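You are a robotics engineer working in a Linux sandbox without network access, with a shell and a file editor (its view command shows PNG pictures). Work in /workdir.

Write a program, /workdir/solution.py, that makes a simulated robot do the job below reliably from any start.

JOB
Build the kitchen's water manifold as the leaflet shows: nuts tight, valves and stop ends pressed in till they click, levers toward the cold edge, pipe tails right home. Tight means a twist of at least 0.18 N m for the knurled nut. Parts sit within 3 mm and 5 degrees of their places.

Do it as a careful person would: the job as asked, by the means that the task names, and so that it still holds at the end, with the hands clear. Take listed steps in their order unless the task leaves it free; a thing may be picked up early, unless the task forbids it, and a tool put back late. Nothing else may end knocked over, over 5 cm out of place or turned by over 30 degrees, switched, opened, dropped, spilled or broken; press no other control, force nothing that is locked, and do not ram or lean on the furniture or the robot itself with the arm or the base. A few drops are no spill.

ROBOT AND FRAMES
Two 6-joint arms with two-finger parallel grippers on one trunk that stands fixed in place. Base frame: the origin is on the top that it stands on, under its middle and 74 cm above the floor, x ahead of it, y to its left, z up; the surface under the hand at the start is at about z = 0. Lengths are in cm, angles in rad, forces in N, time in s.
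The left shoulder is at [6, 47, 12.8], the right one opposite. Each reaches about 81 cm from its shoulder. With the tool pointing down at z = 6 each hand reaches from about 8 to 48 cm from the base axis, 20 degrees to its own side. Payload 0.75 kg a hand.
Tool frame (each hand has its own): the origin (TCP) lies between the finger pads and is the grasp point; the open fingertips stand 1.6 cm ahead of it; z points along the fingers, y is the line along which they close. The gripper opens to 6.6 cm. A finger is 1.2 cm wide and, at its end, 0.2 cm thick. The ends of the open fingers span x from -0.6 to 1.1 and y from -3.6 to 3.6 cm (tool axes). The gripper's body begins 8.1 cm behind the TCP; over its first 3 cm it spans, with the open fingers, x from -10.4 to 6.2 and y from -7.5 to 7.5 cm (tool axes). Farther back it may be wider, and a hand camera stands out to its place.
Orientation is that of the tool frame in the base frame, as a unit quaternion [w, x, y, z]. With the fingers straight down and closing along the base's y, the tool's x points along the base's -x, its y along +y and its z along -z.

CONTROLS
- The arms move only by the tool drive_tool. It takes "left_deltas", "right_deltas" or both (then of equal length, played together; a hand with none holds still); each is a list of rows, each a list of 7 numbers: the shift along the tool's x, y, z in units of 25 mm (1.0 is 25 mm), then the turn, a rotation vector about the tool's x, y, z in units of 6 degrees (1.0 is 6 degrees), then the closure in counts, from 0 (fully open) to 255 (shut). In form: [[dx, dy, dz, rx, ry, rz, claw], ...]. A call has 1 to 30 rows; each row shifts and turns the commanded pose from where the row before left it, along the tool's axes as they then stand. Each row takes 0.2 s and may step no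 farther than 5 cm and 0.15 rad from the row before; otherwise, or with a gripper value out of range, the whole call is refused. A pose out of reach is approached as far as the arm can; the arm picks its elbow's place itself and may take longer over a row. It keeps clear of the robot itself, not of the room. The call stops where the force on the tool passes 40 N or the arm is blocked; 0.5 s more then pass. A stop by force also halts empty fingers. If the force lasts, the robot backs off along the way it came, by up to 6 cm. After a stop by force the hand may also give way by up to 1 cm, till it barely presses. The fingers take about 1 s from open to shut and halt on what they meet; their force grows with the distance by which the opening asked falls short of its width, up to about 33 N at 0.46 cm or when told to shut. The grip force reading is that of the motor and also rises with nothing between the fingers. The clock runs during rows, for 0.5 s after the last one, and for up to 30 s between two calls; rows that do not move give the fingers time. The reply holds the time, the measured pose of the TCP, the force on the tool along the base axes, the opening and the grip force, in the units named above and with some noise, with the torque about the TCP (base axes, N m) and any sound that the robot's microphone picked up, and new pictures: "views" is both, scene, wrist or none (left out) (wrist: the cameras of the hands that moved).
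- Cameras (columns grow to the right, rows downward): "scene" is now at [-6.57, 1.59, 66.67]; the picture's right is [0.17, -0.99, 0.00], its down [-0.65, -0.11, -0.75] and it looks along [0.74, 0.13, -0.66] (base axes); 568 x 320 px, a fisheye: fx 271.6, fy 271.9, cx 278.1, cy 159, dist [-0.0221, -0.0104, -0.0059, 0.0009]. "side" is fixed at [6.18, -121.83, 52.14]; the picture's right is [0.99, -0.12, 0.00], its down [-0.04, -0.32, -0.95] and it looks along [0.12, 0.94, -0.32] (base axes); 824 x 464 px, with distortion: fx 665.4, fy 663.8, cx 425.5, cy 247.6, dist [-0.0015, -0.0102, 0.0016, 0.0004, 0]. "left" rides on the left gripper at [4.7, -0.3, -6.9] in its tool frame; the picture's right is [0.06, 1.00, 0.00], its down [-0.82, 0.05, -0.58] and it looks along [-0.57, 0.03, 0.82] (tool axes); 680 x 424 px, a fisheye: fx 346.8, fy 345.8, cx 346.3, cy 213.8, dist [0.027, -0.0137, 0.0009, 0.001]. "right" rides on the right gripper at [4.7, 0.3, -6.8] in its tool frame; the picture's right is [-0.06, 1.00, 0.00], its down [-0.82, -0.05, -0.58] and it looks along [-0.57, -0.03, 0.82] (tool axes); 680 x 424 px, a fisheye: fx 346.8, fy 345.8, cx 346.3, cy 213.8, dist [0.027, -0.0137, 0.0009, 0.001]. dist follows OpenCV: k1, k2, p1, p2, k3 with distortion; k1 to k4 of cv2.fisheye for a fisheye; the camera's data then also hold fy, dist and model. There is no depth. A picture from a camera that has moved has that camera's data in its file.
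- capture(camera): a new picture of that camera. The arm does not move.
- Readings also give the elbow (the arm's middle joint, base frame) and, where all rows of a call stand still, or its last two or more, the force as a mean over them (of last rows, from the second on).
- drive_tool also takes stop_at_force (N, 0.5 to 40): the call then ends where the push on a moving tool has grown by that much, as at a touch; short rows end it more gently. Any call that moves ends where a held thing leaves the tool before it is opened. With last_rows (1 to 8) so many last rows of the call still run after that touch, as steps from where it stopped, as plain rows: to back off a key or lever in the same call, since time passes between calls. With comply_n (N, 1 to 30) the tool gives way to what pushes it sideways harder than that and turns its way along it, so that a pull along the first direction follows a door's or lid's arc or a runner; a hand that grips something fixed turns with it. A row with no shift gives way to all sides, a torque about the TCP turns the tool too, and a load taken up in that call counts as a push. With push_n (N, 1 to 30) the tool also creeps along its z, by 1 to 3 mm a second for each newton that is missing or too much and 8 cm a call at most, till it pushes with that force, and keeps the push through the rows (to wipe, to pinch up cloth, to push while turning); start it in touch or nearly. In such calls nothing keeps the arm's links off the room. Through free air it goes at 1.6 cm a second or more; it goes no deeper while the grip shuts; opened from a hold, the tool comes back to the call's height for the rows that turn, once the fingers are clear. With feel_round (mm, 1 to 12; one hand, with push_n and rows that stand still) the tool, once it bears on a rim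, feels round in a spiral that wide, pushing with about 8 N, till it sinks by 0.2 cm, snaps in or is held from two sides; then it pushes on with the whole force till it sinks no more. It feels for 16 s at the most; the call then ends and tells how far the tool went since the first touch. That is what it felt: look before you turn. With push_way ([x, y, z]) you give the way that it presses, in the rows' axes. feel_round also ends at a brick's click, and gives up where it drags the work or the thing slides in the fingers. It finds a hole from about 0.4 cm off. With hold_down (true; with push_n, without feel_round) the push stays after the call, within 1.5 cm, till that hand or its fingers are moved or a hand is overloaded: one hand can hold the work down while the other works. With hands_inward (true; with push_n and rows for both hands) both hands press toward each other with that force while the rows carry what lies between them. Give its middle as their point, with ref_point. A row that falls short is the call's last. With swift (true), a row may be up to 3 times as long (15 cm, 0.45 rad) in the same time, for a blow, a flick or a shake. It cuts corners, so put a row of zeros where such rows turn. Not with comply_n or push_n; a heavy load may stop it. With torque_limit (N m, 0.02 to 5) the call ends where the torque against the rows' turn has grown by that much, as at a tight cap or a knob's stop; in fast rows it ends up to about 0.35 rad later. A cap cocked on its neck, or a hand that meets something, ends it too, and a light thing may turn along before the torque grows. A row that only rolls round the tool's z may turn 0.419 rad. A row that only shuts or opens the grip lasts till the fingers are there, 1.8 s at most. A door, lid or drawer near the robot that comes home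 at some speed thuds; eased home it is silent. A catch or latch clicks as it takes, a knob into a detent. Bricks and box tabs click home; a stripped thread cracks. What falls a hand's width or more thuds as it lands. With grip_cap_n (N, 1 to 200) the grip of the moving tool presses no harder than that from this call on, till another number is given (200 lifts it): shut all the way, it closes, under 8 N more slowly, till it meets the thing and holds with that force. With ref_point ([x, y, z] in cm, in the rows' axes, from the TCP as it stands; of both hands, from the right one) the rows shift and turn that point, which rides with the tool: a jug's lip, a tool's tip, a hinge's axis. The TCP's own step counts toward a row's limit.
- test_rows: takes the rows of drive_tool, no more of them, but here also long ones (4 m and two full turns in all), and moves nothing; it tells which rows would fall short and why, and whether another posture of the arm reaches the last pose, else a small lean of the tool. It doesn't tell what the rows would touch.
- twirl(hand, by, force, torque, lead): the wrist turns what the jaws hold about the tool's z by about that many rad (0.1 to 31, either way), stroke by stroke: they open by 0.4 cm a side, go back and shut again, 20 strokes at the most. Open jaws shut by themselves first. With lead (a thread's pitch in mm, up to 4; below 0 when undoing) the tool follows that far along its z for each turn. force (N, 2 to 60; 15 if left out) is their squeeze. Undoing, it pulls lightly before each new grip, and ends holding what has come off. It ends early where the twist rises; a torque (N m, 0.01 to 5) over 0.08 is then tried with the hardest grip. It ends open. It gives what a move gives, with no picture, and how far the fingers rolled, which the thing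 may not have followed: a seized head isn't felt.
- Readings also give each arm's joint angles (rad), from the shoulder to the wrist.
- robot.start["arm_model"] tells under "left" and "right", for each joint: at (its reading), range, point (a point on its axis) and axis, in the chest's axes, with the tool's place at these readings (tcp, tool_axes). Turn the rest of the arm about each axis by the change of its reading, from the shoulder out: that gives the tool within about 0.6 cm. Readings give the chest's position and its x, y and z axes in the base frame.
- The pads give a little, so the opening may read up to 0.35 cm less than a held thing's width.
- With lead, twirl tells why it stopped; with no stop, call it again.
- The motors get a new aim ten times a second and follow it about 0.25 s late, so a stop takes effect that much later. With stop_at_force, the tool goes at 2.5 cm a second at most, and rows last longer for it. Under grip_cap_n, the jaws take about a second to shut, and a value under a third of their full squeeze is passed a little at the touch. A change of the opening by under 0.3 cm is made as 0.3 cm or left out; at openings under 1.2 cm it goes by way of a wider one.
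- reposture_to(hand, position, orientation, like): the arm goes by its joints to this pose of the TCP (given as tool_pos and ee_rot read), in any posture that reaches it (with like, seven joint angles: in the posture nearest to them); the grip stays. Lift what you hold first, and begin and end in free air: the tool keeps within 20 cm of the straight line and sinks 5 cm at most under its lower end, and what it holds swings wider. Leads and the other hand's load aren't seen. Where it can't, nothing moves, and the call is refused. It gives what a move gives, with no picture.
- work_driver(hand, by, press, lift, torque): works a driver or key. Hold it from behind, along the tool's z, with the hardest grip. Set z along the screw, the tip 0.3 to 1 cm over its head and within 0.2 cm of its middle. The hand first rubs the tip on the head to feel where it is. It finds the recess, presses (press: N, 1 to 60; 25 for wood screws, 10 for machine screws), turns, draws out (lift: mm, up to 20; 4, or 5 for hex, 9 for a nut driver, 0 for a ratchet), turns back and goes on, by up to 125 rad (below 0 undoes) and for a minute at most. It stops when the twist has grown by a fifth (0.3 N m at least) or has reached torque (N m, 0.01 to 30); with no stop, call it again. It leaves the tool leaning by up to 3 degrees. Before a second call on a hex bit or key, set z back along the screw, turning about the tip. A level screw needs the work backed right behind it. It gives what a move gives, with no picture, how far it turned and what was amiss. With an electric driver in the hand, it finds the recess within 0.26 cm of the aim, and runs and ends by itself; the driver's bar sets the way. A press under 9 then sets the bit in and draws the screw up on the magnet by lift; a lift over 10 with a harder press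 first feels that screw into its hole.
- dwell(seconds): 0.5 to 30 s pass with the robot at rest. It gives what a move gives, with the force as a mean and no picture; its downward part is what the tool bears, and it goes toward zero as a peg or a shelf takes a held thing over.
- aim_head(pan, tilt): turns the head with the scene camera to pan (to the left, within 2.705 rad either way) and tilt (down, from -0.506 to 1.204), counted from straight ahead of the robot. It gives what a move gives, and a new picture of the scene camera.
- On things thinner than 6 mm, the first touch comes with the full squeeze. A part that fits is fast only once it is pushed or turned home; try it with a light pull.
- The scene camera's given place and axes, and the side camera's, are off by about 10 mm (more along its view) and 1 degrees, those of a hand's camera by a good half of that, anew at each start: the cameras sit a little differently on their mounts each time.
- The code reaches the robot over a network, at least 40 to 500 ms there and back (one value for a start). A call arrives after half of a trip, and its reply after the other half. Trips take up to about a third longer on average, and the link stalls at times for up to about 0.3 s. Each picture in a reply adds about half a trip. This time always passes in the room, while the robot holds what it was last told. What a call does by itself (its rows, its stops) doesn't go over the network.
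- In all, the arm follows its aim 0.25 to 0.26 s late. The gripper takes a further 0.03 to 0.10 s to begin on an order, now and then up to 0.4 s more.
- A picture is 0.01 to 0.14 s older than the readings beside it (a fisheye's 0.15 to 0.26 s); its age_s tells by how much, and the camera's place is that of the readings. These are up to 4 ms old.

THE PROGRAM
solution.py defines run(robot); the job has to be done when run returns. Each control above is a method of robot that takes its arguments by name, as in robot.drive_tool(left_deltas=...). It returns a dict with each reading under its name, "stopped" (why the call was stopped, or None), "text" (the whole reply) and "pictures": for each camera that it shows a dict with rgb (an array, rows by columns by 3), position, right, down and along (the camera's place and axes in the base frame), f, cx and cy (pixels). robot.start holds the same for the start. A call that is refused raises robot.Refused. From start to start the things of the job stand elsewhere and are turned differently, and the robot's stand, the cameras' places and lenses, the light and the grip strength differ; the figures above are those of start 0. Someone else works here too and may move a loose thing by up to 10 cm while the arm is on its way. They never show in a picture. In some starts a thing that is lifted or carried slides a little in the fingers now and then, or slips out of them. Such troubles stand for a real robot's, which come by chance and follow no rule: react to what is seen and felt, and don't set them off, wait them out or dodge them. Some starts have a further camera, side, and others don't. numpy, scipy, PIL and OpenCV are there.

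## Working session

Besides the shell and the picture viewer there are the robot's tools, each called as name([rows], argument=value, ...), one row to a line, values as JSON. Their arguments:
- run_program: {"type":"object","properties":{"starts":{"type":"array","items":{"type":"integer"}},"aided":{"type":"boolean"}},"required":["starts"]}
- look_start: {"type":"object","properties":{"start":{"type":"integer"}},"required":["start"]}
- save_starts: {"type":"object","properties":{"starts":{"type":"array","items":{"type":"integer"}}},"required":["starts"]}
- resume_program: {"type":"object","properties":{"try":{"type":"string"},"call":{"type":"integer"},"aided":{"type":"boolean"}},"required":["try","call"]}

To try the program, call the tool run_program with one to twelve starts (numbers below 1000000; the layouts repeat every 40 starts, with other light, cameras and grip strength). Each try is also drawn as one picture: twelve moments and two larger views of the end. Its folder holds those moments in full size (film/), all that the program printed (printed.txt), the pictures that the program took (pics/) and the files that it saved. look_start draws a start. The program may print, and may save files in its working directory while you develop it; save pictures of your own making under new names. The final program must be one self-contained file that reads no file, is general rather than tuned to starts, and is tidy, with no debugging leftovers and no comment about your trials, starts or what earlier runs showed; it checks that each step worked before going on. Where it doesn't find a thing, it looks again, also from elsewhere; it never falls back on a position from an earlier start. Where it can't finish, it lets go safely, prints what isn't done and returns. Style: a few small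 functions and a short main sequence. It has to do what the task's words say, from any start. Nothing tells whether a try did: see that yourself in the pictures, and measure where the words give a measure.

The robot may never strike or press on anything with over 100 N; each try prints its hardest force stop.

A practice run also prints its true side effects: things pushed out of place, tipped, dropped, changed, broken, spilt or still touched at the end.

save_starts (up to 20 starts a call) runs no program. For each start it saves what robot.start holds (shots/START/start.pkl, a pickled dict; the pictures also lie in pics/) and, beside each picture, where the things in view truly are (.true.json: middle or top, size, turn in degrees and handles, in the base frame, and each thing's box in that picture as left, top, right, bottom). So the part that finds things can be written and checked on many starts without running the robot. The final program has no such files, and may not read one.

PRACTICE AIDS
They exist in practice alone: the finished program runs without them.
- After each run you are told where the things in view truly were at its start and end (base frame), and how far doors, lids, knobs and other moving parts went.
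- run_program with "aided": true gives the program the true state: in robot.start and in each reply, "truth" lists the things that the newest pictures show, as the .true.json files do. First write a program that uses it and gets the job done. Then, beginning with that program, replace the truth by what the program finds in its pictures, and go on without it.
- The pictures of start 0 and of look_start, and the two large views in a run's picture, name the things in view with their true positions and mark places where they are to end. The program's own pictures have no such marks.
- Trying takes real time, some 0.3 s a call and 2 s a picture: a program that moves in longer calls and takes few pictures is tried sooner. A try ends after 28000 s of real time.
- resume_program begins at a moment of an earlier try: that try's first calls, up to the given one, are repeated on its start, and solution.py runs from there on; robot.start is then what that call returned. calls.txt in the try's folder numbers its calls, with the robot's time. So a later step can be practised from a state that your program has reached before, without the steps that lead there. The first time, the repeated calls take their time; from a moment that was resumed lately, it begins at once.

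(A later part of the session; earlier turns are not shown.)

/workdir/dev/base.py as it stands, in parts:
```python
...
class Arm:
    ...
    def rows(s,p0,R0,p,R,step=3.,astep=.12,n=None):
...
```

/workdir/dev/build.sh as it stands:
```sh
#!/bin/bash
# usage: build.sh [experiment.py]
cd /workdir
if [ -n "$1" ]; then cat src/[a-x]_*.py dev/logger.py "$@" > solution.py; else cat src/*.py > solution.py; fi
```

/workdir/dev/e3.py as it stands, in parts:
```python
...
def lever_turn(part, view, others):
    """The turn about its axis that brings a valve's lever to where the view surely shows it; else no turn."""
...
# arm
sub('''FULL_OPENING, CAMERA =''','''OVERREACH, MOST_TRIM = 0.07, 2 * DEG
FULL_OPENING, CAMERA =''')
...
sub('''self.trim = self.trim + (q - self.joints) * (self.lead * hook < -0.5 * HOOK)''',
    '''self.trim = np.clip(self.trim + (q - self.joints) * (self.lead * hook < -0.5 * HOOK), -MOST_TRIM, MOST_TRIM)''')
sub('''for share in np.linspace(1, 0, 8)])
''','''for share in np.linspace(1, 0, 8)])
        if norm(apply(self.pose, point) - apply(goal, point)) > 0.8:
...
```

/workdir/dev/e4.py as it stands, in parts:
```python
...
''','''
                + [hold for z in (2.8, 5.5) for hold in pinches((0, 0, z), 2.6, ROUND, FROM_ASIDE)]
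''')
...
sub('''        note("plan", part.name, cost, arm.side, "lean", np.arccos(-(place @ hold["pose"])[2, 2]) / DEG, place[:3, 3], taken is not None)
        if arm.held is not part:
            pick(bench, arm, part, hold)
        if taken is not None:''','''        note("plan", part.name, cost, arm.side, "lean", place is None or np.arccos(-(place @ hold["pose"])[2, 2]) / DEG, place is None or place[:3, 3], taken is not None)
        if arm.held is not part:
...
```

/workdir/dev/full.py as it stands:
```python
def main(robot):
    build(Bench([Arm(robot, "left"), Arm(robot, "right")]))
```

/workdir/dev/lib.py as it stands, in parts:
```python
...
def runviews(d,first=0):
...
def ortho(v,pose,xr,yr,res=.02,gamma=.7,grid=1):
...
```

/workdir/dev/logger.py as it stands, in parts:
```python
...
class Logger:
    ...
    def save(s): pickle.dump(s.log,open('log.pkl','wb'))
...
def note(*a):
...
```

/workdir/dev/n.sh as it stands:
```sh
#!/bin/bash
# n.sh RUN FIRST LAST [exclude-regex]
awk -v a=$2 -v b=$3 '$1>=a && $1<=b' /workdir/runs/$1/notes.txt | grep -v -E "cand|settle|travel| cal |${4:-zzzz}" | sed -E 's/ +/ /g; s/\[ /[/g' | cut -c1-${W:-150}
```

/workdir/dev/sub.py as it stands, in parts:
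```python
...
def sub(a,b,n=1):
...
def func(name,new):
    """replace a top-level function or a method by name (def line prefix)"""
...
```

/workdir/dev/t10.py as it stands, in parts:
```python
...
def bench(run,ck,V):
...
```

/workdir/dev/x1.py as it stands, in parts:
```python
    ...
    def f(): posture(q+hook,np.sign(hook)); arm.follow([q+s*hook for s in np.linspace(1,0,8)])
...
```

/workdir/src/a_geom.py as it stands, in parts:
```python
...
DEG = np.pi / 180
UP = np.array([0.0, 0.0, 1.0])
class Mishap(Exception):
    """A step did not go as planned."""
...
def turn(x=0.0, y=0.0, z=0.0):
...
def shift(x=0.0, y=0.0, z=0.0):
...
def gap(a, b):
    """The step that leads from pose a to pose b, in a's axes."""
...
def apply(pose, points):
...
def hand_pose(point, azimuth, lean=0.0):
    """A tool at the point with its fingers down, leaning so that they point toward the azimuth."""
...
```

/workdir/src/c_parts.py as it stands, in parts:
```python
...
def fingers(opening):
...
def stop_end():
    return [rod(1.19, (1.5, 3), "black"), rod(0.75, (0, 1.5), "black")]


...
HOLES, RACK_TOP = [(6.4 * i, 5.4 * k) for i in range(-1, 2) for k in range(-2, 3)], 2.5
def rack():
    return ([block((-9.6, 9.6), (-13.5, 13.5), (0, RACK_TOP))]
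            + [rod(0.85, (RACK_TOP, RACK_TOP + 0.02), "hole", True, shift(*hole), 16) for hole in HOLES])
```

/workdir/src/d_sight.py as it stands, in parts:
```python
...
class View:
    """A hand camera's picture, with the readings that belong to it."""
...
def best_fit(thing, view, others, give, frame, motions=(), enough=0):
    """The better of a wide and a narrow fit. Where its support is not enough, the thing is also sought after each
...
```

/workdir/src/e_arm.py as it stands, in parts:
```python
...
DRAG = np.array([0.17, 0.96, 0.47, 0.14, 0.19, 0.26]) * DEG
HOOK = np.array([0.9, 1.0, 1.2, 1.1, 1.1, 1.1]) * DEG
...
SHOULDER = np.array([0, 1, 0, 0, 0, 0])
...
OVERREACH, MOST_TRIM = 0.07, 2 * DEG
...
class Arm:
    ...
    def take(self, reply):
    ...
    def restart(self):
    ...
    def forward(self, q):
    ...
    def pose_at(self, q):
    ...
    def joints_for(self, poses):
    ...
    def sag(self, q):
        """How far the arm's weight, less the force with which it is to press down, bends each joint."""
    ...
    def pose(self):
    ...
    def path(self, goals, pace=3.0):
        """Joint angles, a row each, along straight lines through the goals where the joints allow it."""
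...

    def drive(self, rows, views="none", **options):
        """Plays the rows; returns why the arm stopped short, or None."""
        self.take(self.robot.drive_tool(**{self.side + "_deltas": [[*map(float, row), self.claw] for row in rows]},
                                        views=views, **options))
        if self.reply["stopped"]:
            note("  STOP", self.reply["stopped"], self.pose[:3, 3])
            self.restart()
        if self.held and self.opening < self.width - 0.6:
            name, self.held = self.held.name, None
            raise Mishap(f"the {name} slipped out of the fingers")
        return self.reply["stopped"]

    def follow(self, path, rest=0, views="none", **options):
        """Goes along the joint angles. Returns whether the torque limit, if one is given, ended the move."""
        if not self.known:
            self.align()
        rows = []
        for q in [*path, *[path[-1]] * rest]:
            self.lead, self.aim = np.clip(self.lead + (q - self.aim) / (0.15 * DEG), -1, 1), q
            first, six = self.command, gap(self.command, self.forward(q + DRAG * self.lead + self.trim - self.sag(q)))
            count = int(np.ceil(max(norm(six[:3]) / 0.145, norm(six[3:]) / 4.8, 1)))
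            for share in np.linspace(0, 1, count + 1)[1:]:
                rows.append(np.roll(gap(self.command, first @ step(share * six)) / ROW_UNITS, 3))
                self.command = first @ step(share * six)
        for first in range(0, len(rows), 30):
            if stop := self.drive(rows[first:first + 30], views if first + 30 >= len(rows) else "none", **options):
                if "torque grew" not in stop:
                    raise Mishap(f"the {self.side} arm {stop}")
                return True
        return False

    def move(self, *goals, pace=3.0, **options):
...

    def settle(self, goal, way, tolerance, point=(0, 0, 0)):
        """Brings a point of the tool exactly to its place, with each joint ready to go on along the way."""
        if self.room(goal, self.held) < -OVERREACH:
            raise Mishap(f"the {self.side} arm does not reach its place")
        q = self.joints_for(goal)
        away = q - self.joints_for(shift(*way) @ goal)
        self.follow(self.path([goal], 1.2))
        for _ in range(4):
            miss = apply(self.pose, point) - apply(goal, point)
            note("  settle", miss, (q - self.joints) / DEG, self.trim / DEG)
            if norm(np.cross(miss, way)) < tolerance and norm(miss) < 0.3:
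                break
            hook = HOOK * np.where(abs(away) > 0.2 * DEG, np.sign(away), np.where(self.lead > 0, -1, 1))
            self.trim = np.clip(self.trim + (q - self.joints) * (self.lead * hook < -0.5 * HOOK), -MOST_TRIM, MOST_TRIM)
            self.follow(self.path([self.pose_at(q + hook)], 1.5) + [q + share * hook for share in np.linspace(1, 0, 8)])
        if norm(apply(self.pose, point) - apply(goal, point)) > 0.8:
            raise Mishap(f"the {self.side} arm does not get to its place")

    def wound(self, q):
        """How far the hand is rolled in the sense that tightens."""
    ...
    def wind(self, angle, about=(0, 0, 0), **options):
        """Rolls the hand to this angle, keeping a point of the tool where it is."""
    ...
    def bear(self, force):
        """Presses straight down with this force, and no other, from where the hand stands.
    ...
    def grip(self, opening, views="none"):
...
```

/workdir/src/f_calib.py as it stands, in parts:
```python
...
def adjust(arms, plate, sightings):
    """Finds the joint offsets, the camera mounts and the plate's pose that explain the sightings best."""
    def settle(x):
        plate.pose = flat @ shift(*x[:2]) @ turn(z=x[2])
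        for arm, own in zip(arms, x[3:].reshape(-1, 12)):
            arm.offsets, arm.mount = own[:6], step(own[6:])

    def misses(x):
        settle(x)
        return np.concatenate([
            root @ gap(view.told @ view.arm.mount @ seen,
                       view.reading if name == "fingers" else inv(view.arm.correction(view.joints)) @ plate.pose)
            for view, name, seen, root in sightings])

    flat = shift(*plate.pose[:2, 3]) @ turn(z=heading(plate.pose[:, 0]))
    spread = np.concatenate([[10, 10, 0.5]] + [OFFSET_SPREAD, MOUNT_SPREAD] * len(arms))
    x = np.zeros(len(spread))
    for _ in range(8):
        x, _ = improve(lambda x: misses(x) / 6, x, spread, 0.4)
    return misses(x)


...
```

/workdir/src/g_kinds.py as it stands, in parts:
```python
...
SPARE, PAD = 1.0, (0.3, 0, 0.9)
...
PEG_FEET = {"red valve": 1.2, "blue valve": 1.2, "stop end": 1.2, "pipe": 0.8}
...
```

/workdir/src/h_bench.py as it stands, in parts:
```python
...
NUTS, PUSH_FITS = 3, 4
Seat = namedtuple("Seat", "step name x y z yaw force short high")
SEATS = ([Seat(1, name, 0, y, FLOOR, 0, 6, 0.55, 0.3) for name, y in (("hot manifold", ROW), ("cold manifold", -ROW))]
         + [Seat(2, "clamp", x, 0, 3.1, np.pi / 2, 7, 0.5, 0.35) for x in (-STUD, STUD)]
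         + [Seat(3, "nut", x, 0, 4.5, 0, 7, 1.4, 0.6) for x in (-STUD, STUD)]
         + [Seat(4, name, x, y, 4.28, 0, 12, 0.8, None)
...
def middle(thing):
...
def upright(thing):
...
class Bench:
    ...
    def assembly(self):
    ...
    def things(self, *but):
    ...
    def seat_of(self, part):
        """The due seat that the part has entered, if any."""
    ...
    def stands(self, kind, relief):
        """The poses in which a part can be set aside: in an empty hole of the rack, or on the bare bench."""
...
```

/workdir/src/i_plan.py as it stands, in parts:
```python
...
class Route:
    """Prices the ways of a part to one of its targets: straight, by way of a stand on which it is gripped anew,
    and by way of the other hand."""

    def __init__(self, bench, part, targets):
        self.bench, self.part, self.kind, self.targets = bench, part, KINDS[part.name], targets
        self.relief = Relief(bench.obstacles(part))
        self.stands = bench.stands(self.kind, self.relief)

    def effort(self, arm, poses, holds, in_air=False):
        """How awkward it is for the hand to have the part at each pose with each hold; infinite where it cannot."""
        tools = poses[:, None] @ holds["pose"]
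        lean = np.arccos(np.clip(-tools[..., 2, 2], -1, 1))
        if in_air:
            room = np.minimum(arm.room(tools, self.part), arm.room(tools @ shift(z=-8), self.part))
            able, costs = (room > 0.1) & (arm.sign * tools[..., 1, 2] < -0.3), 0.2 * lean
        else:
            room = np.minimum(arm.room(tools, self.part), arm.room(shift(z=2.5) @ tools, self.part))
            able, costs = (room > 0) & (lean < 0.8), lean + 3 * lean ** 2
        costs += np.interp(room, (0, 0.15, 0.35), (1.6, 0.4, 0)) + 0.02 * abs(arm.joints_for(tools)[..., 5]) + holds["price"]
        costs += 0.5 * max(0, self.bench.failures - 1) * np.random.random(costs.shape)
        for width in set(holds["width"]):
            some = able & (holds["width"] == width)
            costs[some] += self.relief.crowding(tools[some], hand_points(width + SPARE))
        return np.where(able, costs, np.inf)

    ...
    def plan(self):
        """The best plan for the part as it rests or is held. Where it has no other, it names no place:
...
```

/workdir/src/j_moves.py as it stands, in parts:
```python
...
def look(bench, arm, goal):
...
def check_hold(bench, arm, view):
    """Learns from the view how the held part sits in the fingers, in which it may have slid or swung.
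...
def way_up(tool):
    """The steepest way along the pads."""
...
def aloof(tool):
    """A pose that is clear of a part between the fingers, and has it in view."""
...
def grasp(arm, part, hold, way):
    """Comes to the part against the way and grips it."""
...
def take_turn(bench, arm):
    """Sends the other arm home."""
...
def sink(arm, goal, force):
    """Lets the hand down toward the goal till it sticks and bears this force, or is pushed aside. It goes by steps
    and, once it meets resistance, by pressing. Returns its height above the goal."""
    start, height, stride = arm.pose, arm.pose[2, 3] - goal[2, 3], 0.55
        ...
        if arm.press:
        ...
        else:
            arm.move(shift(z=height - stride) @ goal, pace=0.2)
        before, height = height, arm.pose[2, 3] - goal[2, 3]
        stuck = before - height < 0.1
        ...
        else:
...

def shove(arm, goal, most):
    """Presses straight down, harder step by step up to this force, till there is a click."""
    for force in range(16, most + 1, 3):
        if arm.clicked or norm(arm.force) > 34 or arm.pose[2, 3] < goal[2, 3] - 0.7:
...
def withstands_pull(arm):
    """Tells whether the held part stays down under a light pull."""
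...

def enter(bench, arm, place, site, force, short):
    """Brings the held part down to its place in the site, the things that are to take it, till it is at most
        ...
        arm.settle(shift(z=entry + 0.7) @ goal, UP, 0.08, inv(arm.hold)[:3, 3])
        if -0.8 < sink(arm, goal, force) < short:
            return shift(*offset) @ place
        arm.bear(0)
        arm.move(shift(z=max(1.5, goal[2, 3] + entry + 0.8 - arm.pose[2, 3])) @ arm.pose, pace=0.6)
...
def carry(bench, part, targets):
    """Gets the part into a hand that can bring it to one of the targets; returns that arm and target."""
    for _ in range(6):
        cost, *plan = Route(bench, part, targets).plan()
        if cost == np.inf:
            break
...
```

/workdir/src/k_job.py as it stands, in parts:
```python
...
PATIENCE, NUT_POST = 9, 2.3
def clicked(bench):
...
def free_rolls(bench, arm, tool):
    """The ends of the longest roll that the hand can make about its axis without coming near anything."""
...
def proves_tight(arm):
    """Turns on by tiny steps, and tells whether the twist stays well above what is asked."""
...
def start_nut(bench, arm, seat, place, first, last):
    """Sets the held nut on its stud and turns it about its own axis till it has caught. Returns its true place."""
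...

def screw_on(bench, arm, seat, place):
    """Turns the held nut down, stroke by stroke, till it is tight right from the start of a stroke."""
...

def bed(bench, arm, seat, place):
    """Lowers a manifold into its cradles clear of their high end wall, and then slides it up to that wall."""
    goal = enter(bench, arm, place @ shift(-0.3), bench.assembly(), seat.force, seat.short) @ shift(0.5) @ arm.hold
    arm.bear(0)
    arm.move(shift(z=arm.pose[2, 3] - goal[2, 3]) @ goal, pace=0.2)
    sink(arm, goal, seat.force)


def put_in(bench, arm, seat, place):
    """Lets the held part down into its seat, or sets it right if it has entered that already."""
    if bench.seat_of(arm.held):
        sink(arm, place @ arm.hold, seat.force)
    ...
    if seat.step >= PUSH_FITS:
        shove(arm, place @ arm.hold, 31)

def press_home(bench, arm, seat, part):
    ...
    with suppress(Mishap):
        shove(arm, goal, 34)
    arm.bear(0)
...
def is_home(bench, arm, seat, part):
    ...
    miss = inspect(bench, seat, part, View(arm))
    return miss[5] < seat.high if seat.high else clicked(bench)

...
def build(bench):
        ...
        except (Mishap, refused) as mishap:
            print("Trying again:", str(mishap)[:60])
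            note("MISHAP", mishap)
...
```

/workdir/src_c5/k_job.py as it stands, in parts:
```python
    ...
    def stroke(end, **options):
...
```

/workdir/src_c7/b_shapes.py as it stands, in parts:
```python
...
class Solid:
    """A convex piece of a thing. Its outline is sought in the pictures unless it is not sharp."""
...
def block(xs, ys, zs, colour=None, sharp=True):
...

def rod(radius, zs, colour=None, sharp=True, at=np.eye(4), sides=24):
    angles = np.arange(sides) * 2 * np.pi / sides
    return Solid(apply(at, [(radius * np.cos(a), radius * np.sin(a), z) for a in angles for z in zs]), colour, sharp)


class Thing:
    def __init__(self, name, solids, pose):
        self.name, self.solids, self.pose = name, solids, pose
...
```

```bash
cd /workdir; W=120 dev/n.sh 028_start81 430 456 "lever|held [0-9]" | head -24; W=120 dev/n.sh 028_start81 489 560 "lever|locate|mouth|held [0-9]" | head -30; echo;  W=120 dev/n.sh 028_start85 505 524 "lever|held [0-9]" | head -14; W=120 dev/n.sh 028_start85 569 640 "lever|locate|mouth|held [0-9]" | head -30
```

```text
430 locate plate 0.62 205 [-0.17 -0.18 -0.55 0.27 -0.2 -0.08] [0.14 -0.08]
432 locate plate 0.57 383 [-0.3 -0.14 -0.52 0.17 0.05 0.13] [0.15 0.03]
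434 lower 0.0 [-0.24 -0.01 0.02 0.02 -0.09 1.37] [7.4 16.8 2.3] 
435 lower 0.0 [-0.55 0.4 0.3 0. -0.18 1.24] [0. 1.6 1.8] 
436 lower 0.0 [-0.61 0.52 0.37 -0.12 -0.16 1.09] [4.5 9.6 3.6] 
437 lower 0.0 [-0.61 0.52 0.38 -0.12 -0.16 1.04] [0.4 0.4 2.2] 
438 lower 0.0 [-0.7 0.57 0.23 -0.12 -0.19 0.88] [5.7 9.8 9.3] 
439 lower 0.0 [-0.61 0.63 0.22 -0.13 -0.15 0.72] [4.1 8.8 5.9] 
440 lower 0.0 [-0.6 0.64 0.22 -0.14 -0.15 0.68] [2.1 2.9 4.7] 
441 lower 0.0 [-0.75 0.66 0.25 -0.13 -0.15 0.62] [3.1 5.3 9.7] 
442 lower 8.0 [-0.51 0.69 0.23 -0.12 -0.11 0.52] [-5.1 -11.4 1.7] 
443 lower 8.0 [-0.51 0.69 0.22 -0.13 -0.1 0.53] [-5.8 -10. 1.9] 
444 lower 12.0 [-0.4 0.66 0.47 -0.12 -0.06 0.52] [-1. -0.4 9. ] 
445 lower 16.0 [-0.07 0.6 0.55 -0.08 0.05 0.48] [-3.2 -5.9 8.5] 
446 lower 20.0 [-0.07 0.6 0.55 -0.09 0.06 0.47] [2. 4.9 16. ] 
447 poke 16.0 [0.05 -0.08 0.45] [5.9 15.5 18.9] False held
448 poke 19.0 [0.05 -0.08 0.46] [4.8 13.3 16.5] False held
449 poke 22.0 [0.03 -0.13 0.44] [-2.9 -2.7 12.3] False held
450 poke 25.0 [0.04 -0.14 0.44] [2.8 7.6 18.4] False held
451 poke 28.0 [0.04 -0.18 0.42] [1.4 6.2 17.5] False held
452 poke 31.0 [0.06 -0.24 0.4 ] [-1.1 1.1 17.1] False held
456 locate plate 0.53 378 [-0.22 -0.14 0.19 -0.08 0.02 -0.04] [-0.07 0.03]
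456 RESULT blue valve -2.4 -4.0 0.65 105 [-0.4 0.33 -0.12 0.09 0.36 0.63]
525 SURVEY missing {}
525 checkpoint 7 t=1193 cpu=146
525 plan blue valve 0.14 left lean 1.01 [25.63 15.59 4.41] False
528 spot blue valve 0.68 103 [0.01 1.71 -0.01 -0.17 -0.04 0.04]
532 gripped 2.51 [0.03 -0.01 0.11 -0.04 -0.01 -0.02] [0.03 -0.01 0.12 -0.01 0.02 0.07]
533 lower 0.0 [0.04 0.36 0.56 -0.15 -0.1 0.2 ] [2.7 -4.9 6.7] 
534 lower 0.0 [0.49 0.21 -0.3 -0.15 -0.07 0.06] [0. 0.5 14.9] snap
535 lower 8.0 [0.49 0.21 -0.3 -0.15 -0.08 0.04] [-3.7 4.5 9. ] snap
536 lower 12.0 [0.49 0.21 -0.3 -0.15 -0.08 0.03] [-1.1 3.3 11.5] snap
537 lower 16.0 [0.44 0.11 -0.3 -0.14 -0.1 -0.04] [-2. 3.6 13. ] snap
541 RESULT blue valve -2.4 -4.0 0.73 104 [-0.03 -0.46 -5.03 0.03 0.01 0.01]
541 cold edge 0 [0. 0. 0.] 0.0
544 RESULT blue valve -2.4 -4.0 0.61 132 [-0.24 -0.51 3.72 -0. 0.03 0.01]
544 plan blue valve 0.04 left lean 0.52 [25.85 15.67 4.33] False
547 spot blue valve 0.75 105 [0.88 0.21 0. -0.08 -0.01 0.05]
551 gripped 2.51 [-0.12 -0.08 -0.09 -0.03 -0.03 -0.05] [-0.12 -0.07 -0.08 -0.02 -0.01 0.05]
552 lower 0.0 [0.32 0.21 0.09 0.05 -0.04 -0.07] [2.1 -4.6 6.6] snap
553 lower 0.0 [0.53 0.35 -0.15 0.01 -0.01 -0.09] [-2.4 2.1 17.6] snap
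557 RESULT blue valve -2.4 -4.0 0.73 106 [-0.24 0.02 -0.04 -0.01 -0.04 0.09]
557 cold edge 0 [0. 0. 0.] 0.0
560 RESULT blue valve -2.4 -4.0 0.67 135 [-0.2 -0.12 0.31 -0.02 -0.06 0.12]
560 checkpoint 8 t=1274 cpu=155
560 plan blue valve 3.23 right lean 41.31 [32. 0. 22.] True

506 gripped 2.44 [0.05 0.06 0.2 0.04 -0.04 -0.05] [-0.07 -0.04 0.19 0.06 -0.03 -0.01]
509 locate plate 0.75 525 [0.02 0.04 -0.21 0.15 0.11 0.07] [0.14 0.1 ]
511 locate plate 0.78 628 [0.04 -0.03 -0.01 0.04 0.03 -0.01] [0.04 0.03]
516 lower 0.0 [0.05 0.01 -0.13 0.02 -0. 1.79] [1.2 2.4 1.9] 
517 lower 0.0 [-0.2 -0.08 -0.07 0.06 -0.04 1.26] [0.7 7.3 0.5] 
518 lower 0.0 [0.36 0.17 0.07 0.02 0.06 1.01] [4.4 22.7 7.9] 
519 lower 0.0 [0.53 0.18 -0.04 0.03 0.07 0.99] [3.6 20.6 8.6] 
520 lower 8.0 [0.28 0.1 -0.06 -0.01 -0.01 0.73] [0.4 8.4 7.7] 
521 lower 8.0 [0.21 0.01 -0.06 0. -0. 0.65] [-0.8 -6.8 3.9] 
522 lower 12.0 [0.21 0.01 -0.07 -0. -0.02 0.56] [0.5 3.5 9.4] 
523 lower 16.0 [0.21 0.01 -0.07 -0.01 -0.05 0.53] [1. 9. 12.3] 
524 poke 16.0 [-0.04 -0.06 0.5 ] [1.7 12.2 16.2] False held
606 SURVEY missing {}
606 checkpoint 6 t=1374 cpu=173
606 plan red valve 0.08 left lean 0.71 [18.12 10.79 4.44] False
609 spot red valve 0.85 103 [1.3 0.61 0.01 -0.04 0.1 0.09]
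613 gripped 2.46 [-0.34 -0.22 0.34 0.02 -0. -0.06] [-0.27 -0.13 0.34 0.02 0.07 -0.01]
614 lower 0.0 [-0.28 -0.17 -0.22 -0. -0.17 0.25] [-0.5 -7.1 13.5] 
615 poke 16.0 [-0.05 -0.13 0.25] [-0.5 0.7 14.6] False held
616 poke 19.0 [-0.05 -0.13 0.25] [-0.5 0.8 18.7] False held
617 poke 22.0 [-0.05 -0.13 0.24] [-1.4 4.8 16.8] False held
618 poke 25.0 [-0.05 -0.13 0.23] [-2.8 4.5 18.4] False held
619 poke 28.0 [-0.05 -0.13 0.21] [0.7 -1.1 22.8] False held
620 poke 31.0 [-0.03 -0.13 0.19] [-0.5 1.7 21.8] False held
624 RESULT red valve -7.2 4.0 0.83 102 [0.73 1.67 0.14 -0.14 0.1 0.36]
628 lower 0.0 [-0.12 -0.21 0.26 -0.06 0.07 -1.03] [0.5 -1.7 4.6] 
629 lower 0.0 [-0.13 -0.21 0.24 -0.1 0.11 -0.53] [0.4 -2.2 5.2] 
630 lower 0.0 [-0.02 -0.45 0.15 -0.18 0.07 -0.41] [0.3 -5.1 17.4] 
631 lower 8.0 [-0.19 -0.46 0.23 -0.19 0.07 -0.42] [-2.5 7.9 7.4] 
632 lower 12.0 [-0.35 -0.47 0.39 -0.19 0.06 -0.41] [-1. 7. 10.5] 
633 poke 16.0 [0.1 -0.19 0.41] [1.3 0.7 17.2] False 
634 poke 19.0 [0.1 -0.18 0.41] [0.2 0.8 20.1] False 
635 poke 22.0 [0.1 -0.18 0.41] [0.1 3. 20.4] False 
636 poke 25.0 [0.1 -0.17 0.39] [2.2 -3.5 25.9] False 
637 poke 28.0 [0.07 -0.1 0.08] [2.2 -2.6 25.7] True 
```

```bash
cd /workdir; W=130 dev/n.sh 028_start82 452 473 "lever|locate|mouth" | tail -8; grep -E "^(46[0-9]|47[0-2]) .*(settle|travel)" runs/028_start82/notes.txt | cut -c1-130 | tail -3; echo; W=130 dev/n.sh 028_start82 565 586 "lever|locate|mouth" | tail -7; echo; W=130 dev/n.sh 028_start84 780 809 "lever|locate|mouth" | tail -9; echo; W=130 dev/n.sh 028_start81 1000 1075 "lever|locate|mouth|held [0-9]" | cut -c1-110| awk 'NR<14 || /plan|MISHAP/'
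```

```text
459 twists [0. 0. 0.13 0.26 0.28 0.3 0.28 0.32 0.38 0.36] 2.32
464 RESULT nut 10.8 0 0.62 51 [-0.19 -0.13 -0.17 0.02 0.02 0.29]
464 checkpoint 6 t=1080 cpu=130
464 plan blue valve 2.2 left lean 23.28 [30.11 12.82 4.3 ] False
467 spot blue valve 0.81 112 [-1.45 -0.68 -1.02 -0.24 0.01 0.03]
472 STOP stopped in row 1 (left hand): the force on the tool passed its limit at 40 N (the readings are from after the stop); the 
472 MISHAP the left arm stopped in row 1 (left hand): the force on the tool passed its limit at 40 N (the readings are from after 
472 checkpoint 6 t=1100 cpu=132
466   travel left [ 24.09 -10.99  14.8 ] 0 20.0
469   settle [0.06 0.05 0.72] [ 0.04  1.08 -0.8   0.23  0.52 -0.42] [0. 0. 0. 0. 0. 0.]
470   settle [-0.01 -0.06  0.04] [ 0.04 -0.01  0.29 -0.28  0.    0.22] [0.04 1.08 0.   0.23 0.   0.  ]

581 poke 19.0 [-0.26 -0.08 0.54] [3.2 8.5 20.1] False held
582 poke 22.0 [-0.27 -0.09 0.52] [4.9 18.7 24.5] False held
583 poke 25.0 [-0.28 -0.11 0.51] [0.4 0.8 18.9] False held
584 poke 28.0 [-0.29 -0.13 0.5 ] [3. 8.6 25.2] False held
585 STOP stopped in row 2 (right hand): the force on the tool passed its limit at 40 N (the readings are from after the stop); the
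585 MISHAP the right arm stopped in row 2 (right hand): the force on the tool passed its limit at 40 N (the readings are from afte
585 checkpoint 7 t=1331 cpu=174

791 checkpoint 11 t=1726 cpu=172
791 plan blue valve 4.38 right lean 26.35 [22. 0. 22.] True
794 spot blue valve 0.93 129 [-1.08 0.54 -0.35 -0.07 0.02 0.1 ]
798 gripped 2.32 [0.05 0.44 -0.22 0.04 -0.03 0.11] [0.02 0.44 -0.09 0.09 -0.04 0.21]
801 held 0.82 222 [-0.46 1.67 -1.02 0.07 -0.04 0.05]
806 offered 0.68 99 [-0.53 -0.08 0.07 0.05 -0.51 -0.14]
808 STOP stopped in row 4 (left hand): the force on the tool passed its limit at 41 N (the readings are from after the stop) (hand
808 MISHAP the left arm stopped in row 4 (left hand): the force on the tool passed its limit at 41 N (the readings are from after 
808 checkpoint 11 t=1770 cpu=174

1000 gripped 1.34 [-0.47 -0.31 -0.14 -0.05 -0.03 0.09] [-0.47 -0.31 -0.14 -0.02 -0.03 0.12]
1011 lower 0.0 [0.28 0.23 -0.23 -0.04 0.05 3.53] [3.6 9.2 0.4] 
1012 lower 0.0 [0.28 0.22 -0.15 -0.01 0.07 2.98] [7.6 14.2 1.7] 
1013 lower 0.0 [0.25 0.11 -0.2 0.01 0.03 2.63] [8.9 16. 4.1] 
1014 lower 0.0 [0.26 0.1 -0.15 0.06 -0.01 2.19] [9.5 17.4 4.8] 
1015 lower 0.0 [0.77 0.38 0.02 0.06 0.02 2.2 ] [9. 16.2 7.3] 
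1024 lower 0.0 [0.61 0.52 -0.04 -0.23 -0.01 2.05] [2.2 3.9 2. ] 
1025 lower 0.0 [0.99 0.71 0.04 -0.35 0.12 2.07] [3.4 5.3 6.5] 
1026 lower 0.0 [1.48 0.92 0.03 -0.44 0.24 2.01] [3.2 8.2 11.8] 
1033 lower 0.0 [0.21 0.24 -0.2 -0.03 0.09 2.3 ] [1.8 5.7 1. ] 
1034 lower 0.0 [0.69 0.31 -0.14 0.03 0.18 2.07] [2.5 5. 3.6] 
1035 lower 0.0 [0.92 0.43 -0.22 0.01 0.27 2.03] [5.7 7.6 10.2] 
1042 lower 0.0 [0.14 0.33 -0.12 -0.15 -0.01 2.23] [7. 12.2 2.1] 
1066 MISHAP the pipe does not go in
1070 plan pipe 1.63 right lean 33.5 [31.83 8.66 8.16] False
1072 MISHAP the pipe has slid in the fingers
```

```bash
cd /workdir/dev; cat t10.py | head -20; cat > t38.py <<'E'
from t10 import *
run=sys.argv[1]; V,cal,log=runviews(run,0)
import re
ck=min(int(f.split('ck')[-1][:-4]) for f in glob.glob(f'/workdir/runs/{run}/ck*.pkl')); B=bench(run,ck,V)
for p in B.loose:
    if 'valve' in p.name and not upright(p): print(p.name,(inv(B.rack.pose)@p.pose)[:3])
ims=[]
for v in [v for v in V if v.call<=ck and v.arm.side=='right'][-6:]:
    e=apply(inv(B.rack.pose),v.pose[:3,3]); print(v.call,e)
for c in map(int,sys.argv[2:]):
    v=[v for v in V if v.call==c][0]
    ims.append(ortho(v,B.rack.pose@shift(z=.0),(-13,13),(-21,-10),res=.025))
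if ims: save(ims,1)
E
python3 t38.py 028_start88
```

```text
from lib import *
import lib,time
rng=np.random.default_rng(0)
def bench(run,ck,V):
    d=pickle.load(open(f'/workdir/runs/{run}/ck{ck}.pkl','rb'))
    B=Bench([V[0].arm,V[-1].arm]); B.plate=Thing('plate',plate(),d['plate']); B.rack=Thing('rack',rack(),d['rack'])
    B.loose=[Thing(n,KINDS[n].solids,p) for n,p in d['loose']]; B.fitted={SEATS[k]:Thing(n,KINDS[n].solids,p) for k,(n,p) in d['fitted'].items()}
    return B
def test(B,v):
    p=apply(v.tool,(0,0,9)); 
    for part in sorted(B.loose,key=lambda t:norm(middle(t)-p))[:(5 if v.arm.side=='right' else 1)]:
        give=(0.02, 0.02, 0.2, 0.6, 0.6, 0.12); O=B.things(part)
        t0=time.time(); f=fit(part,[v],O,give); a=agreement(f,v,O); dt=time.time()-t0
        bad=[]
        for k in range(25):
            d=rng.uniform(.8,5); an=rng.uniform(0,6.28)
            g=fit(part.at(shift(d*np.cos(an),d*np.sin(an))@part.pose@turn(z=rng.normal()*.3)),[v],O,give)
            if norm(g.pose[:3,3]-f.pose[:3,3])>.25: bad.append((g.support,agreement(g,v,O),norm(g.pose[:3,3]-f.pose[:3,3])))
        bad=np.array(bad); k=np.argsort(-bad[:,0]*bad[:,1])[:3]
        print(v.call,part.name,'%.2f %.2f %.2fs'%(f.support,a,dt),'bad',bad[k].round(2).tolist())
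red valve [[ -0.36   0.93  -0.09 -10.85]
 [ -0.04   0.08   1.    16.4 ]
 [  0.93   0.36   0.01   1.25]]
blue valve [[ -0.03  -0.     1.   -10.35]
 [  0.31  -0.95   0.01 -16.02]
 [  0.95   0.31   0.03   1.19]]
46 [ -0.15 -40.1   31.08]
48 [  1.15 -26.92  30.79]
50 [ -1.42 -13.92  30.89]
52 [-11.42 -20.31  31.04]
54 [-12.95  -9.87  30.95]
56 [-9.3   3.74 31.  ]
```

```bash
cd /workdir/dev; python3 t38.py 028_start88 48 52 >/dev/null
```

```text
(no output)
```

View /workdir/out/a.png

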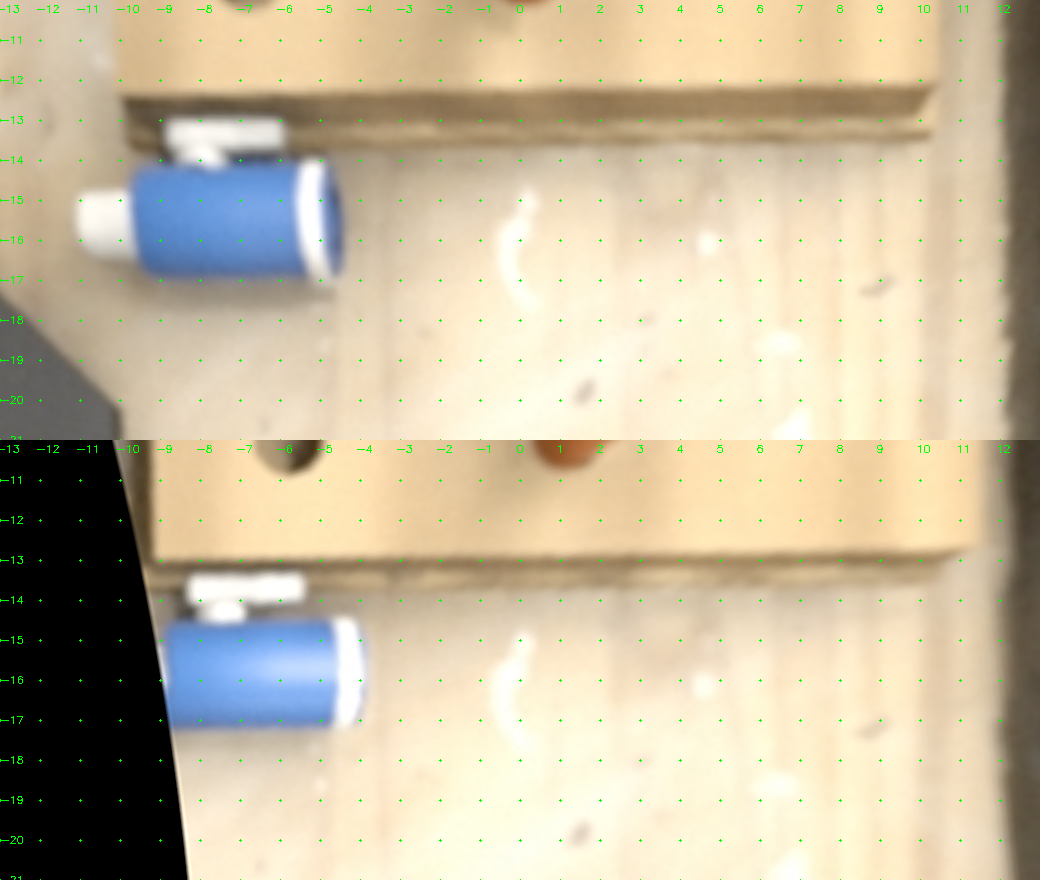

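```bash
cd /workdir; rm -rf src_c9; cp -r src src_c9; grep -h "RESULT clamp" runs/028_start*/notes.txt | sed -E 's/.*\[ *//; s/\]//' | awk '{printf "%.2f ", $6+($2<0?-$2:$2)*0.01745*5.8}'; echo; cat > dev/e10.py <<'E'
from sub import *
# shapes
func('rod','''
def rod(radius, zs, colour=None, sharp=True, at=np.eye(4), sides=24):
    """A round solid, with one radius or with one for each height."""
    angles = np.arange(sides) * 2 * np.pi / sides
    return Solid(apply(at, [(r * np.cos(a), r * np.sin(a), z) for a in angles for r, z in np.broadcast(radius, zs)]),
                 colour, sharp)
''')
sub('[rod(1.19, (1.5, 3), "black"), rod(0.75, (0, 1.5), "black")]','[rod((1.19, 1.19, 1.09), (1.4, 2.9, 3), "black"), rod((0.6, 0.75, 0.75), (0, 0.15, 1.4), "black")]')
sub('([block((-9.6, 9.6), (-13.5, 13.5), (0, RACK_TOP))]','([block((-9.6, 9.6), (-13.5, 13.5), (0, RACK_TOP)), block((-10, 10), (-13.8, 13.8), (0, 0.8))]')
sub('for z in (2.8, 5.5)','for z in (2.8, 5.75)')
# arm
sub('''OVERREACH, MOST_TRIM = 0.07, 2 * DEG''','''OVERREACH, MOST_TRIM, TRIM_GAIN = 0.07, 2 * DEG, 0.6 + 0.4 * SHOULDER''')
func('align','''
    def heed(self, reply):
        """Takes the reply to a move; returns why the arm stopped short, or None."""
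        self.take(reply)
        if reply["stopped"]:
            note("  STOP", reply["stopped"][:70], self.pose[:3, 3])
            self.restart()
        if self.held and self.opening < self.width - 0.6:
            name, self.held = self.held.name, None
            raise Mishap(f"the {name} slipped out of the fingers")
        return reply["stopped"]

    def reposture(self, command):
        """Goes by the joints to a command that is near; returns whether the robot has taken it."""
        x, y, z, w = Rotation.from_matrix(command[:3, :3]).as_quat()
        try:
            reply = self.robot.reposture_to(hand=self.side, position=command[:3, 3].tolist(),
                                            orientation=[w, x, y, z], like=np.insert(self.joints, 2, 0).tolist())
        except self.robot.Refused as why:
            note("  REFUSED", str(why)[:200])
            return False
        self.command = command
        self.heed(reply)
        return True

    def align(self):
        """Tells the robot the command afresh, as it drifts over many rows and is lost at a stop."""
        if not self.known:
            self.command, self.known = self.reading, True
        self.reposture(self.command)
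''')
func('drive','''
    def drive(self, rows, views="none", **options):
        deltas = {self.side + "_deltas": [[*map(float, row), self.claw] for row in rows]}
        return self.heed(self.robot.drive_tool(**deltas, views=views, **options))

    def aim_at(self, q):
        """Takes the joint angles as the new aim; returns the command that gets the arm there."""
        self.lead, self.aim = np.clip(self.lead + (q - self.aim) / (0.15 * DEG), -1, 1), q
        return self.forward(q + DRAG * self.lead + self.trim - self.sag(q))

    def glide(self, q):
        """Goes by the joints to angles that are near, which is more exact than going by rows."""
        self.known = True
        if not self.reposture(self.aim_at(q)):
            self.follow([q])
        elif not self.known:
            raise Mishap(f"the {self.side} arm met something")
''')
sub('''            self.lead, self.aim = np.clip(self.lead + (q - self.aim) / (0.15 * DEG), -1, 1), q
            first, six = self.command, gap(self.command, self.forward(q + DRAG * self.lead + self.trim - self.sag(q)))
''','''            first, six = self.command, gap(self.command, self.aim_at(q))
''')
sub('''raise Mishap(f"the {self.side} arm {stop}")''','''raise Mishap(f"the {self.side} arm met something")''')
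sub('''            self.trim = np.clip(self.trim + (q - self.joints) * (self.lead * hook < -0.5 * HOOK), -MOST_TRIM, MOST_TRIM)
            self.follow(self.path([self.pose_at(q + hook)], 1.5) + [q + share * hook for share in np.linspace(1, 0, 8)])
''','''            shortfall = (q - self.joints) * (self.lead * hook < -0.5 * HOOK)
            self.trim = np.clip(self.trim + TRIM_GAIN * shortfall, -MOST_TRIM, MOST_TRIM)
            for share in 1, 0.3, 0:
                self.glide(q + share * hook)
''')
sub('''            arm.move(shift(z=height - stride) @ goal, pace=0.2)
''','''            arm.glide(arm.joints_for(shift(z=height - stride) @ goal))
''')
sub('''str(mishap)[:60])''','''mishap)''')
# pick
func('pick','''
def spot(bench, arm, part, hold):
    """Looks at the part from where the hand is about to take it, and learns how it truly rests."""
    take_turn(bench, arm)
    arm.grip(hold["width"] + 2.5)
    view, frame = look(bench, arm, aloof(part.pose @ hold["pose"])), shift(*middle(part))
    shifts = [shift(*x * part.pose[:3, 0]) for x in np.arange(-part.high[0], part.high[0] + 0.1, 1.2)]
    seat = bench.seat_of(part)
    seen = best_fit(part, view, bench.things(part), (0.03, 0.03, 0.01 if seat else 0.2, 0.6, 0.6, 0.12), frame, shifts, 0.85)
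    note("  spot", part.name, seen.support, seen.seen, gap(frame, seen.pose @ inv(part.pose) @ frame) / U)
    if seen.support < 0.42 or norm(middle(seen) - middle(part)) > 1.5:
        raise Mishap(f"the {part.name} is not where it was")
    part.pose = seen.pose if seat else seen.pose @ lever_turn(seen, view, bench.things(part))


def pick(route, arm, hold):
    """Grips the part and lifts it, unless it is one that is screwed or pushed in and has entered its seat.
    Returns False instead if a close look shows that the hold is much worse than planned."""
    part, planned = route.part, route.effort(arm, route.part.pose[None], hold[None])
    spot(route.bench, arm, part, hold)
    if route.effort(arm, part.pose[None], hold[None]) > planned + 1.2 + route.whim:
        note("  replan", planned, route.effort(arm, part.pose[None], hold[None]))
        return False
    seat = route.bench.seat_of(part)
    grasp(arm, part, hold, way_up(part.pose @ hold["pose"]))
    if not seat or seat.step < NUTS:
        arm.move(shift(z=2.5) @ part.pose @ arm.hold, pace=0.6)
    return True
''')
sub('''    for _ in range(6):
        cost, *plan = Route(bench, part, targets).plan()
''','''    for _ in range(8):
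        route = Route(bench, part, targets)
        cost, *plan = route.plan()
''')
sub('''        if arm.held is not part:
            pick(bench, arm, part, hold)
''','''        if arm.held is not part and not pick(route, arm, hold):
            continue
''')
sub('''        self.stands = bench.stands(self.kind, self.relief)
''','''        self.stands = bench.stands(self.kind, self.relief)
        self.whim = 0.5 * max(0, bench.failures - 1)
''')
sub('''costs += 0.5 * max(0, self.bench.failures - 1) * np.random''','''costs += self.whim * np.random''')
sub('''    and by way of the other hand."""''','''    and by way of the other hand. After repeated mishaps the prices vary at random, so that other ways get tried."""''')
# enter
sub('''        if -0.8 < sink(arm, goal, force) < short:
            return''','''        if -0.8 < sink(arm, goal, force) < short:
            confirm_entry(bench, arm, place, short)
            return''')
sub('''def enter(bench''','''def confirm_entry(bench, arm, place, short):
    """Makes sure that a part has gone down into its bore with the hand, and has not given way in the fingers."""
    if arm.held.name in PEG_FEET and not arm.clicked:
        arm.grip(0, views="wrist")
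        if check_hold(bench, arm, View(arm)):
            miss = gap(place, arm.held.pose)
            if norm(miss[:2]) > 0.2 or miss[5] > short + 0.3:
                raise Mishap(f"the {arm.held.name} has given way in the fingers")


def enter(bench''')
sub('shove(arm, place @ arm.hold, 31)','shove(arm, place @ arm.hold)')
sub('shove(arm, goal, 34)','shove(arm, goal)')
sub('''def shove(arm, goal, most):
    """Presses straight down, harder step by step up to this force, till there is a click."""
    for force in range(16, most + 1, 3):''','''def shove(arm, goal):
    """Presses straight down, harder step by step, till there is a click."""
    for force in range(19, 41, 3):''')
# manifold
func('bed','''
def bed(bench, arm, seat, place):
    """Lowers a manifold into its cradles clear of their high end wall, and then slides it up to that wall."""
    goal = enter(bench, arm, place @ shift(-0.3), bench.assembly(), seat.force, seat.short) @ shift(0.5) @ arm.hold
    for _ in range(3):
        arm.bear(0)
        arm.move(shift(z=min(0.2, arm.pose[2, 3] - goal[2, 3])) @ goal, pace=0.2)
        sink(arm, goal, seat.force)
        if gap(goal @ inv(arm.hold), arm.held.pose)[3] > -0.25:
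            break
''')
sub('''    return miss[5] < seat.high if seat.high else clicked(bench)''','''    return miss[5] + abs(miss[1]) * part.high[0] < seat.high if seat.high else clicked(bench)''')
sub('FLOOR, 0, 6, 0.55, 0.3)','FLOOR, 0, 6, 0.55, 0.28)')
sub('np.pi / 2, 7, 0.5, 0.35)','np.pi / 2, 7, 0.5, 0.42)')
sub('0, 7, 1.4, 0.6)','0, 7, 1.4, 0.72)')
# nut
func('screw_on','''
def flank(arm, place):
    """Brings the open fingers round the nut: low enough to hold it, and clear of the clamp under it."""
    tool = place @ hand_pose((0, 0, NUT_POST), 0)
    post = tool @ turn(z=arm.wound(arm.joints) - arm.wound(arm.joints_for(tool))) @ shift(-0.1)
    for _ in range(4):
        miss = (arm.pose - post)[:3, 3]
        note("  flank", miss)
        if norm(miss[:2]) < 0.25 and abs(miss[2]) < 0.17:
            return
        arm.settle(post, UP, 0.1, slack=0.1)
        arm.bear(0)
    if abs(arm.pose - post)[2, 3] > 0.3:
        raise Mishap("the fingers do not come round the nut")


def screw_on(bench, arm, seat, place):
    """Turns the held nut down, stroke by stroke, till it is tight right from the start of a stroke."""
    first, last = free_rolls(bench, arm, place @ arm.hold)
    if not (bench.seat_of(arm.held) and withstands_pull(arm)):
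        place = start_nut(bench, arm, seat, place, first, last)
    for _ in range(int(80 / (last - first)) + 3):
        arm.bear(0)
        arm.grip(arm.width + SPARE)
        flank(arm, place)
        arm.wind(first)
        flank(arm, place)
        arm.grip(0)
        arm.move(shift(z=-0.15) @ arm.pose)
        stopped = arm.wind(last, torque_limit=0.12) or arm.twist > 0.17
        note("  stroke", (arm.pose[:3, 3] - place[:3, 3] - NUT_POST * UP), arm.twist, arm.opening, stopped, arm.wound(arm.joints) - first)
        if stopped and arm.wound(arm.joints) < first + 0.6 and proves_tight(arm):
            return
    raise Mishap("the nut does not get tight")
''')
sub('''def settle(self, goal, way, tolerance, point=(0, 0, 0)):
        """Brings a point of the tool exactly to its place, with each joint ready to go on along the way."""''','''def settle(self, goal, way, tolerance, point=(0, 0, 0), slack=0.3):
        """Brings a point of the tool to its place, within the tolerance across the way and the slack along it,
        with each joint ready to go on against the way."""''')
sub('norm(miss) < 0.3:','abs(miss @ way) < slack:')
E
cd dev; python3 e10.py; cd ..; grep -n "clicked" src/*.py | cut -c1-170
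```

```text
-0.02 -0.08 0.12 -0.15 -0.22 0.18 -0.01 -0.09 -0.14 -0.14 -0.02 -0.03 -0.09 -0.08 -0.02 -0.04 -0.02 -0.01 -0.07 -0.08 -0.07 -0.14 -0.04 0.03 
src/e_arm.py:28:        self.claw, self.held, self.hold, self.width, self.clicked = 0, None, None, 0.0, False
src/e_arm.py:39:        self.clicked |= any(line.startswith("heard") and "snap" in line for line in reply["text"].splitlines())
src/h_bench.py:4:# It is home when it looks no more than this much too high or, where no such height is given, when it has clicked.
src/h_bench.py:85:            arm.clicked = False
src/j_moves.py:181:        note("  lower", float(arm.press), gap(goal @ inv(arm.hold), arm.held.pose) / U if arm.held else gap(goal, arm.pose) / U, arm.force, "snap" * ar
src/j_moves.py:196:        if arm.clicked or norm(arm.force) > 34 or arm.pose[2, 3] < goal[2, 3] - 0.7:
src/j_moves.py:199:        note("  poke", float(arm.press), (arm.pose - goal)[:3, 3], arm.force, arm.clicked, "held" * bool(arm.held))
src/j_moves.py:225:    if arm.held.name in PEG_FEET and not arm.clicked:
src/k_job.py:6:def clicked(bench):
src/k_job.py:7:    return any(arm.clicked for arm in bench.arms)
src/k_job.py:158:    return miss[5] + abs(miss[1]) * part.high[0] < seat.high if seat.high else clicked(bench)
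```

```bash
cd /workdir/dev; (python3 plan40.py 8 2 10 & python3 plan40.py 17 4 20; wait) 2>&1 | cut -c1-260; cd ..; dev/build.sh dev/full.py; python3 -c "import ast;ast.parse(open('solution.py').read())"
```

```text
17 7s hot:1.6l16 col:0.9l8 cla:2.0lSr0 nut:2.0lSr0 blu:4.3rHl16 pip:0.7r8
4 7s col:0.7l0 cla:4.1l24 blu:3.3rHl0
20 5s col:0.8l0 nut:0.2l6 red:1.0r8 blu:2.8rHl0 sto:1.7r16 pip:1.2r16 pip:1.1r16 pip:0.8r8
8 23s col:1.2l8 red:1.1l16 blu:1.4l16 red:2.2r24 blu:1.1r16 red:3.0lHr8 blu:3.5rHl0 pip:2.0l24 pip:3.1rSl8 pip:2.1r24 pip:1.3r16 pip:1.1r16
2 20s col:1.2l8 blu:1.5l16 blu:2.0r24 red:2.9lHr0 blu:4.5rHl0 sto:1.6r16 pip:2.0l24 pip:2.3r24 pip:2.1r24 pip:0.7r8
10 6s hot:0.7l8 cla:2.0lSr0 nut:2.0lSr0 red:0.9r8 blu:4.3rHl0 pip:1.1r16
```

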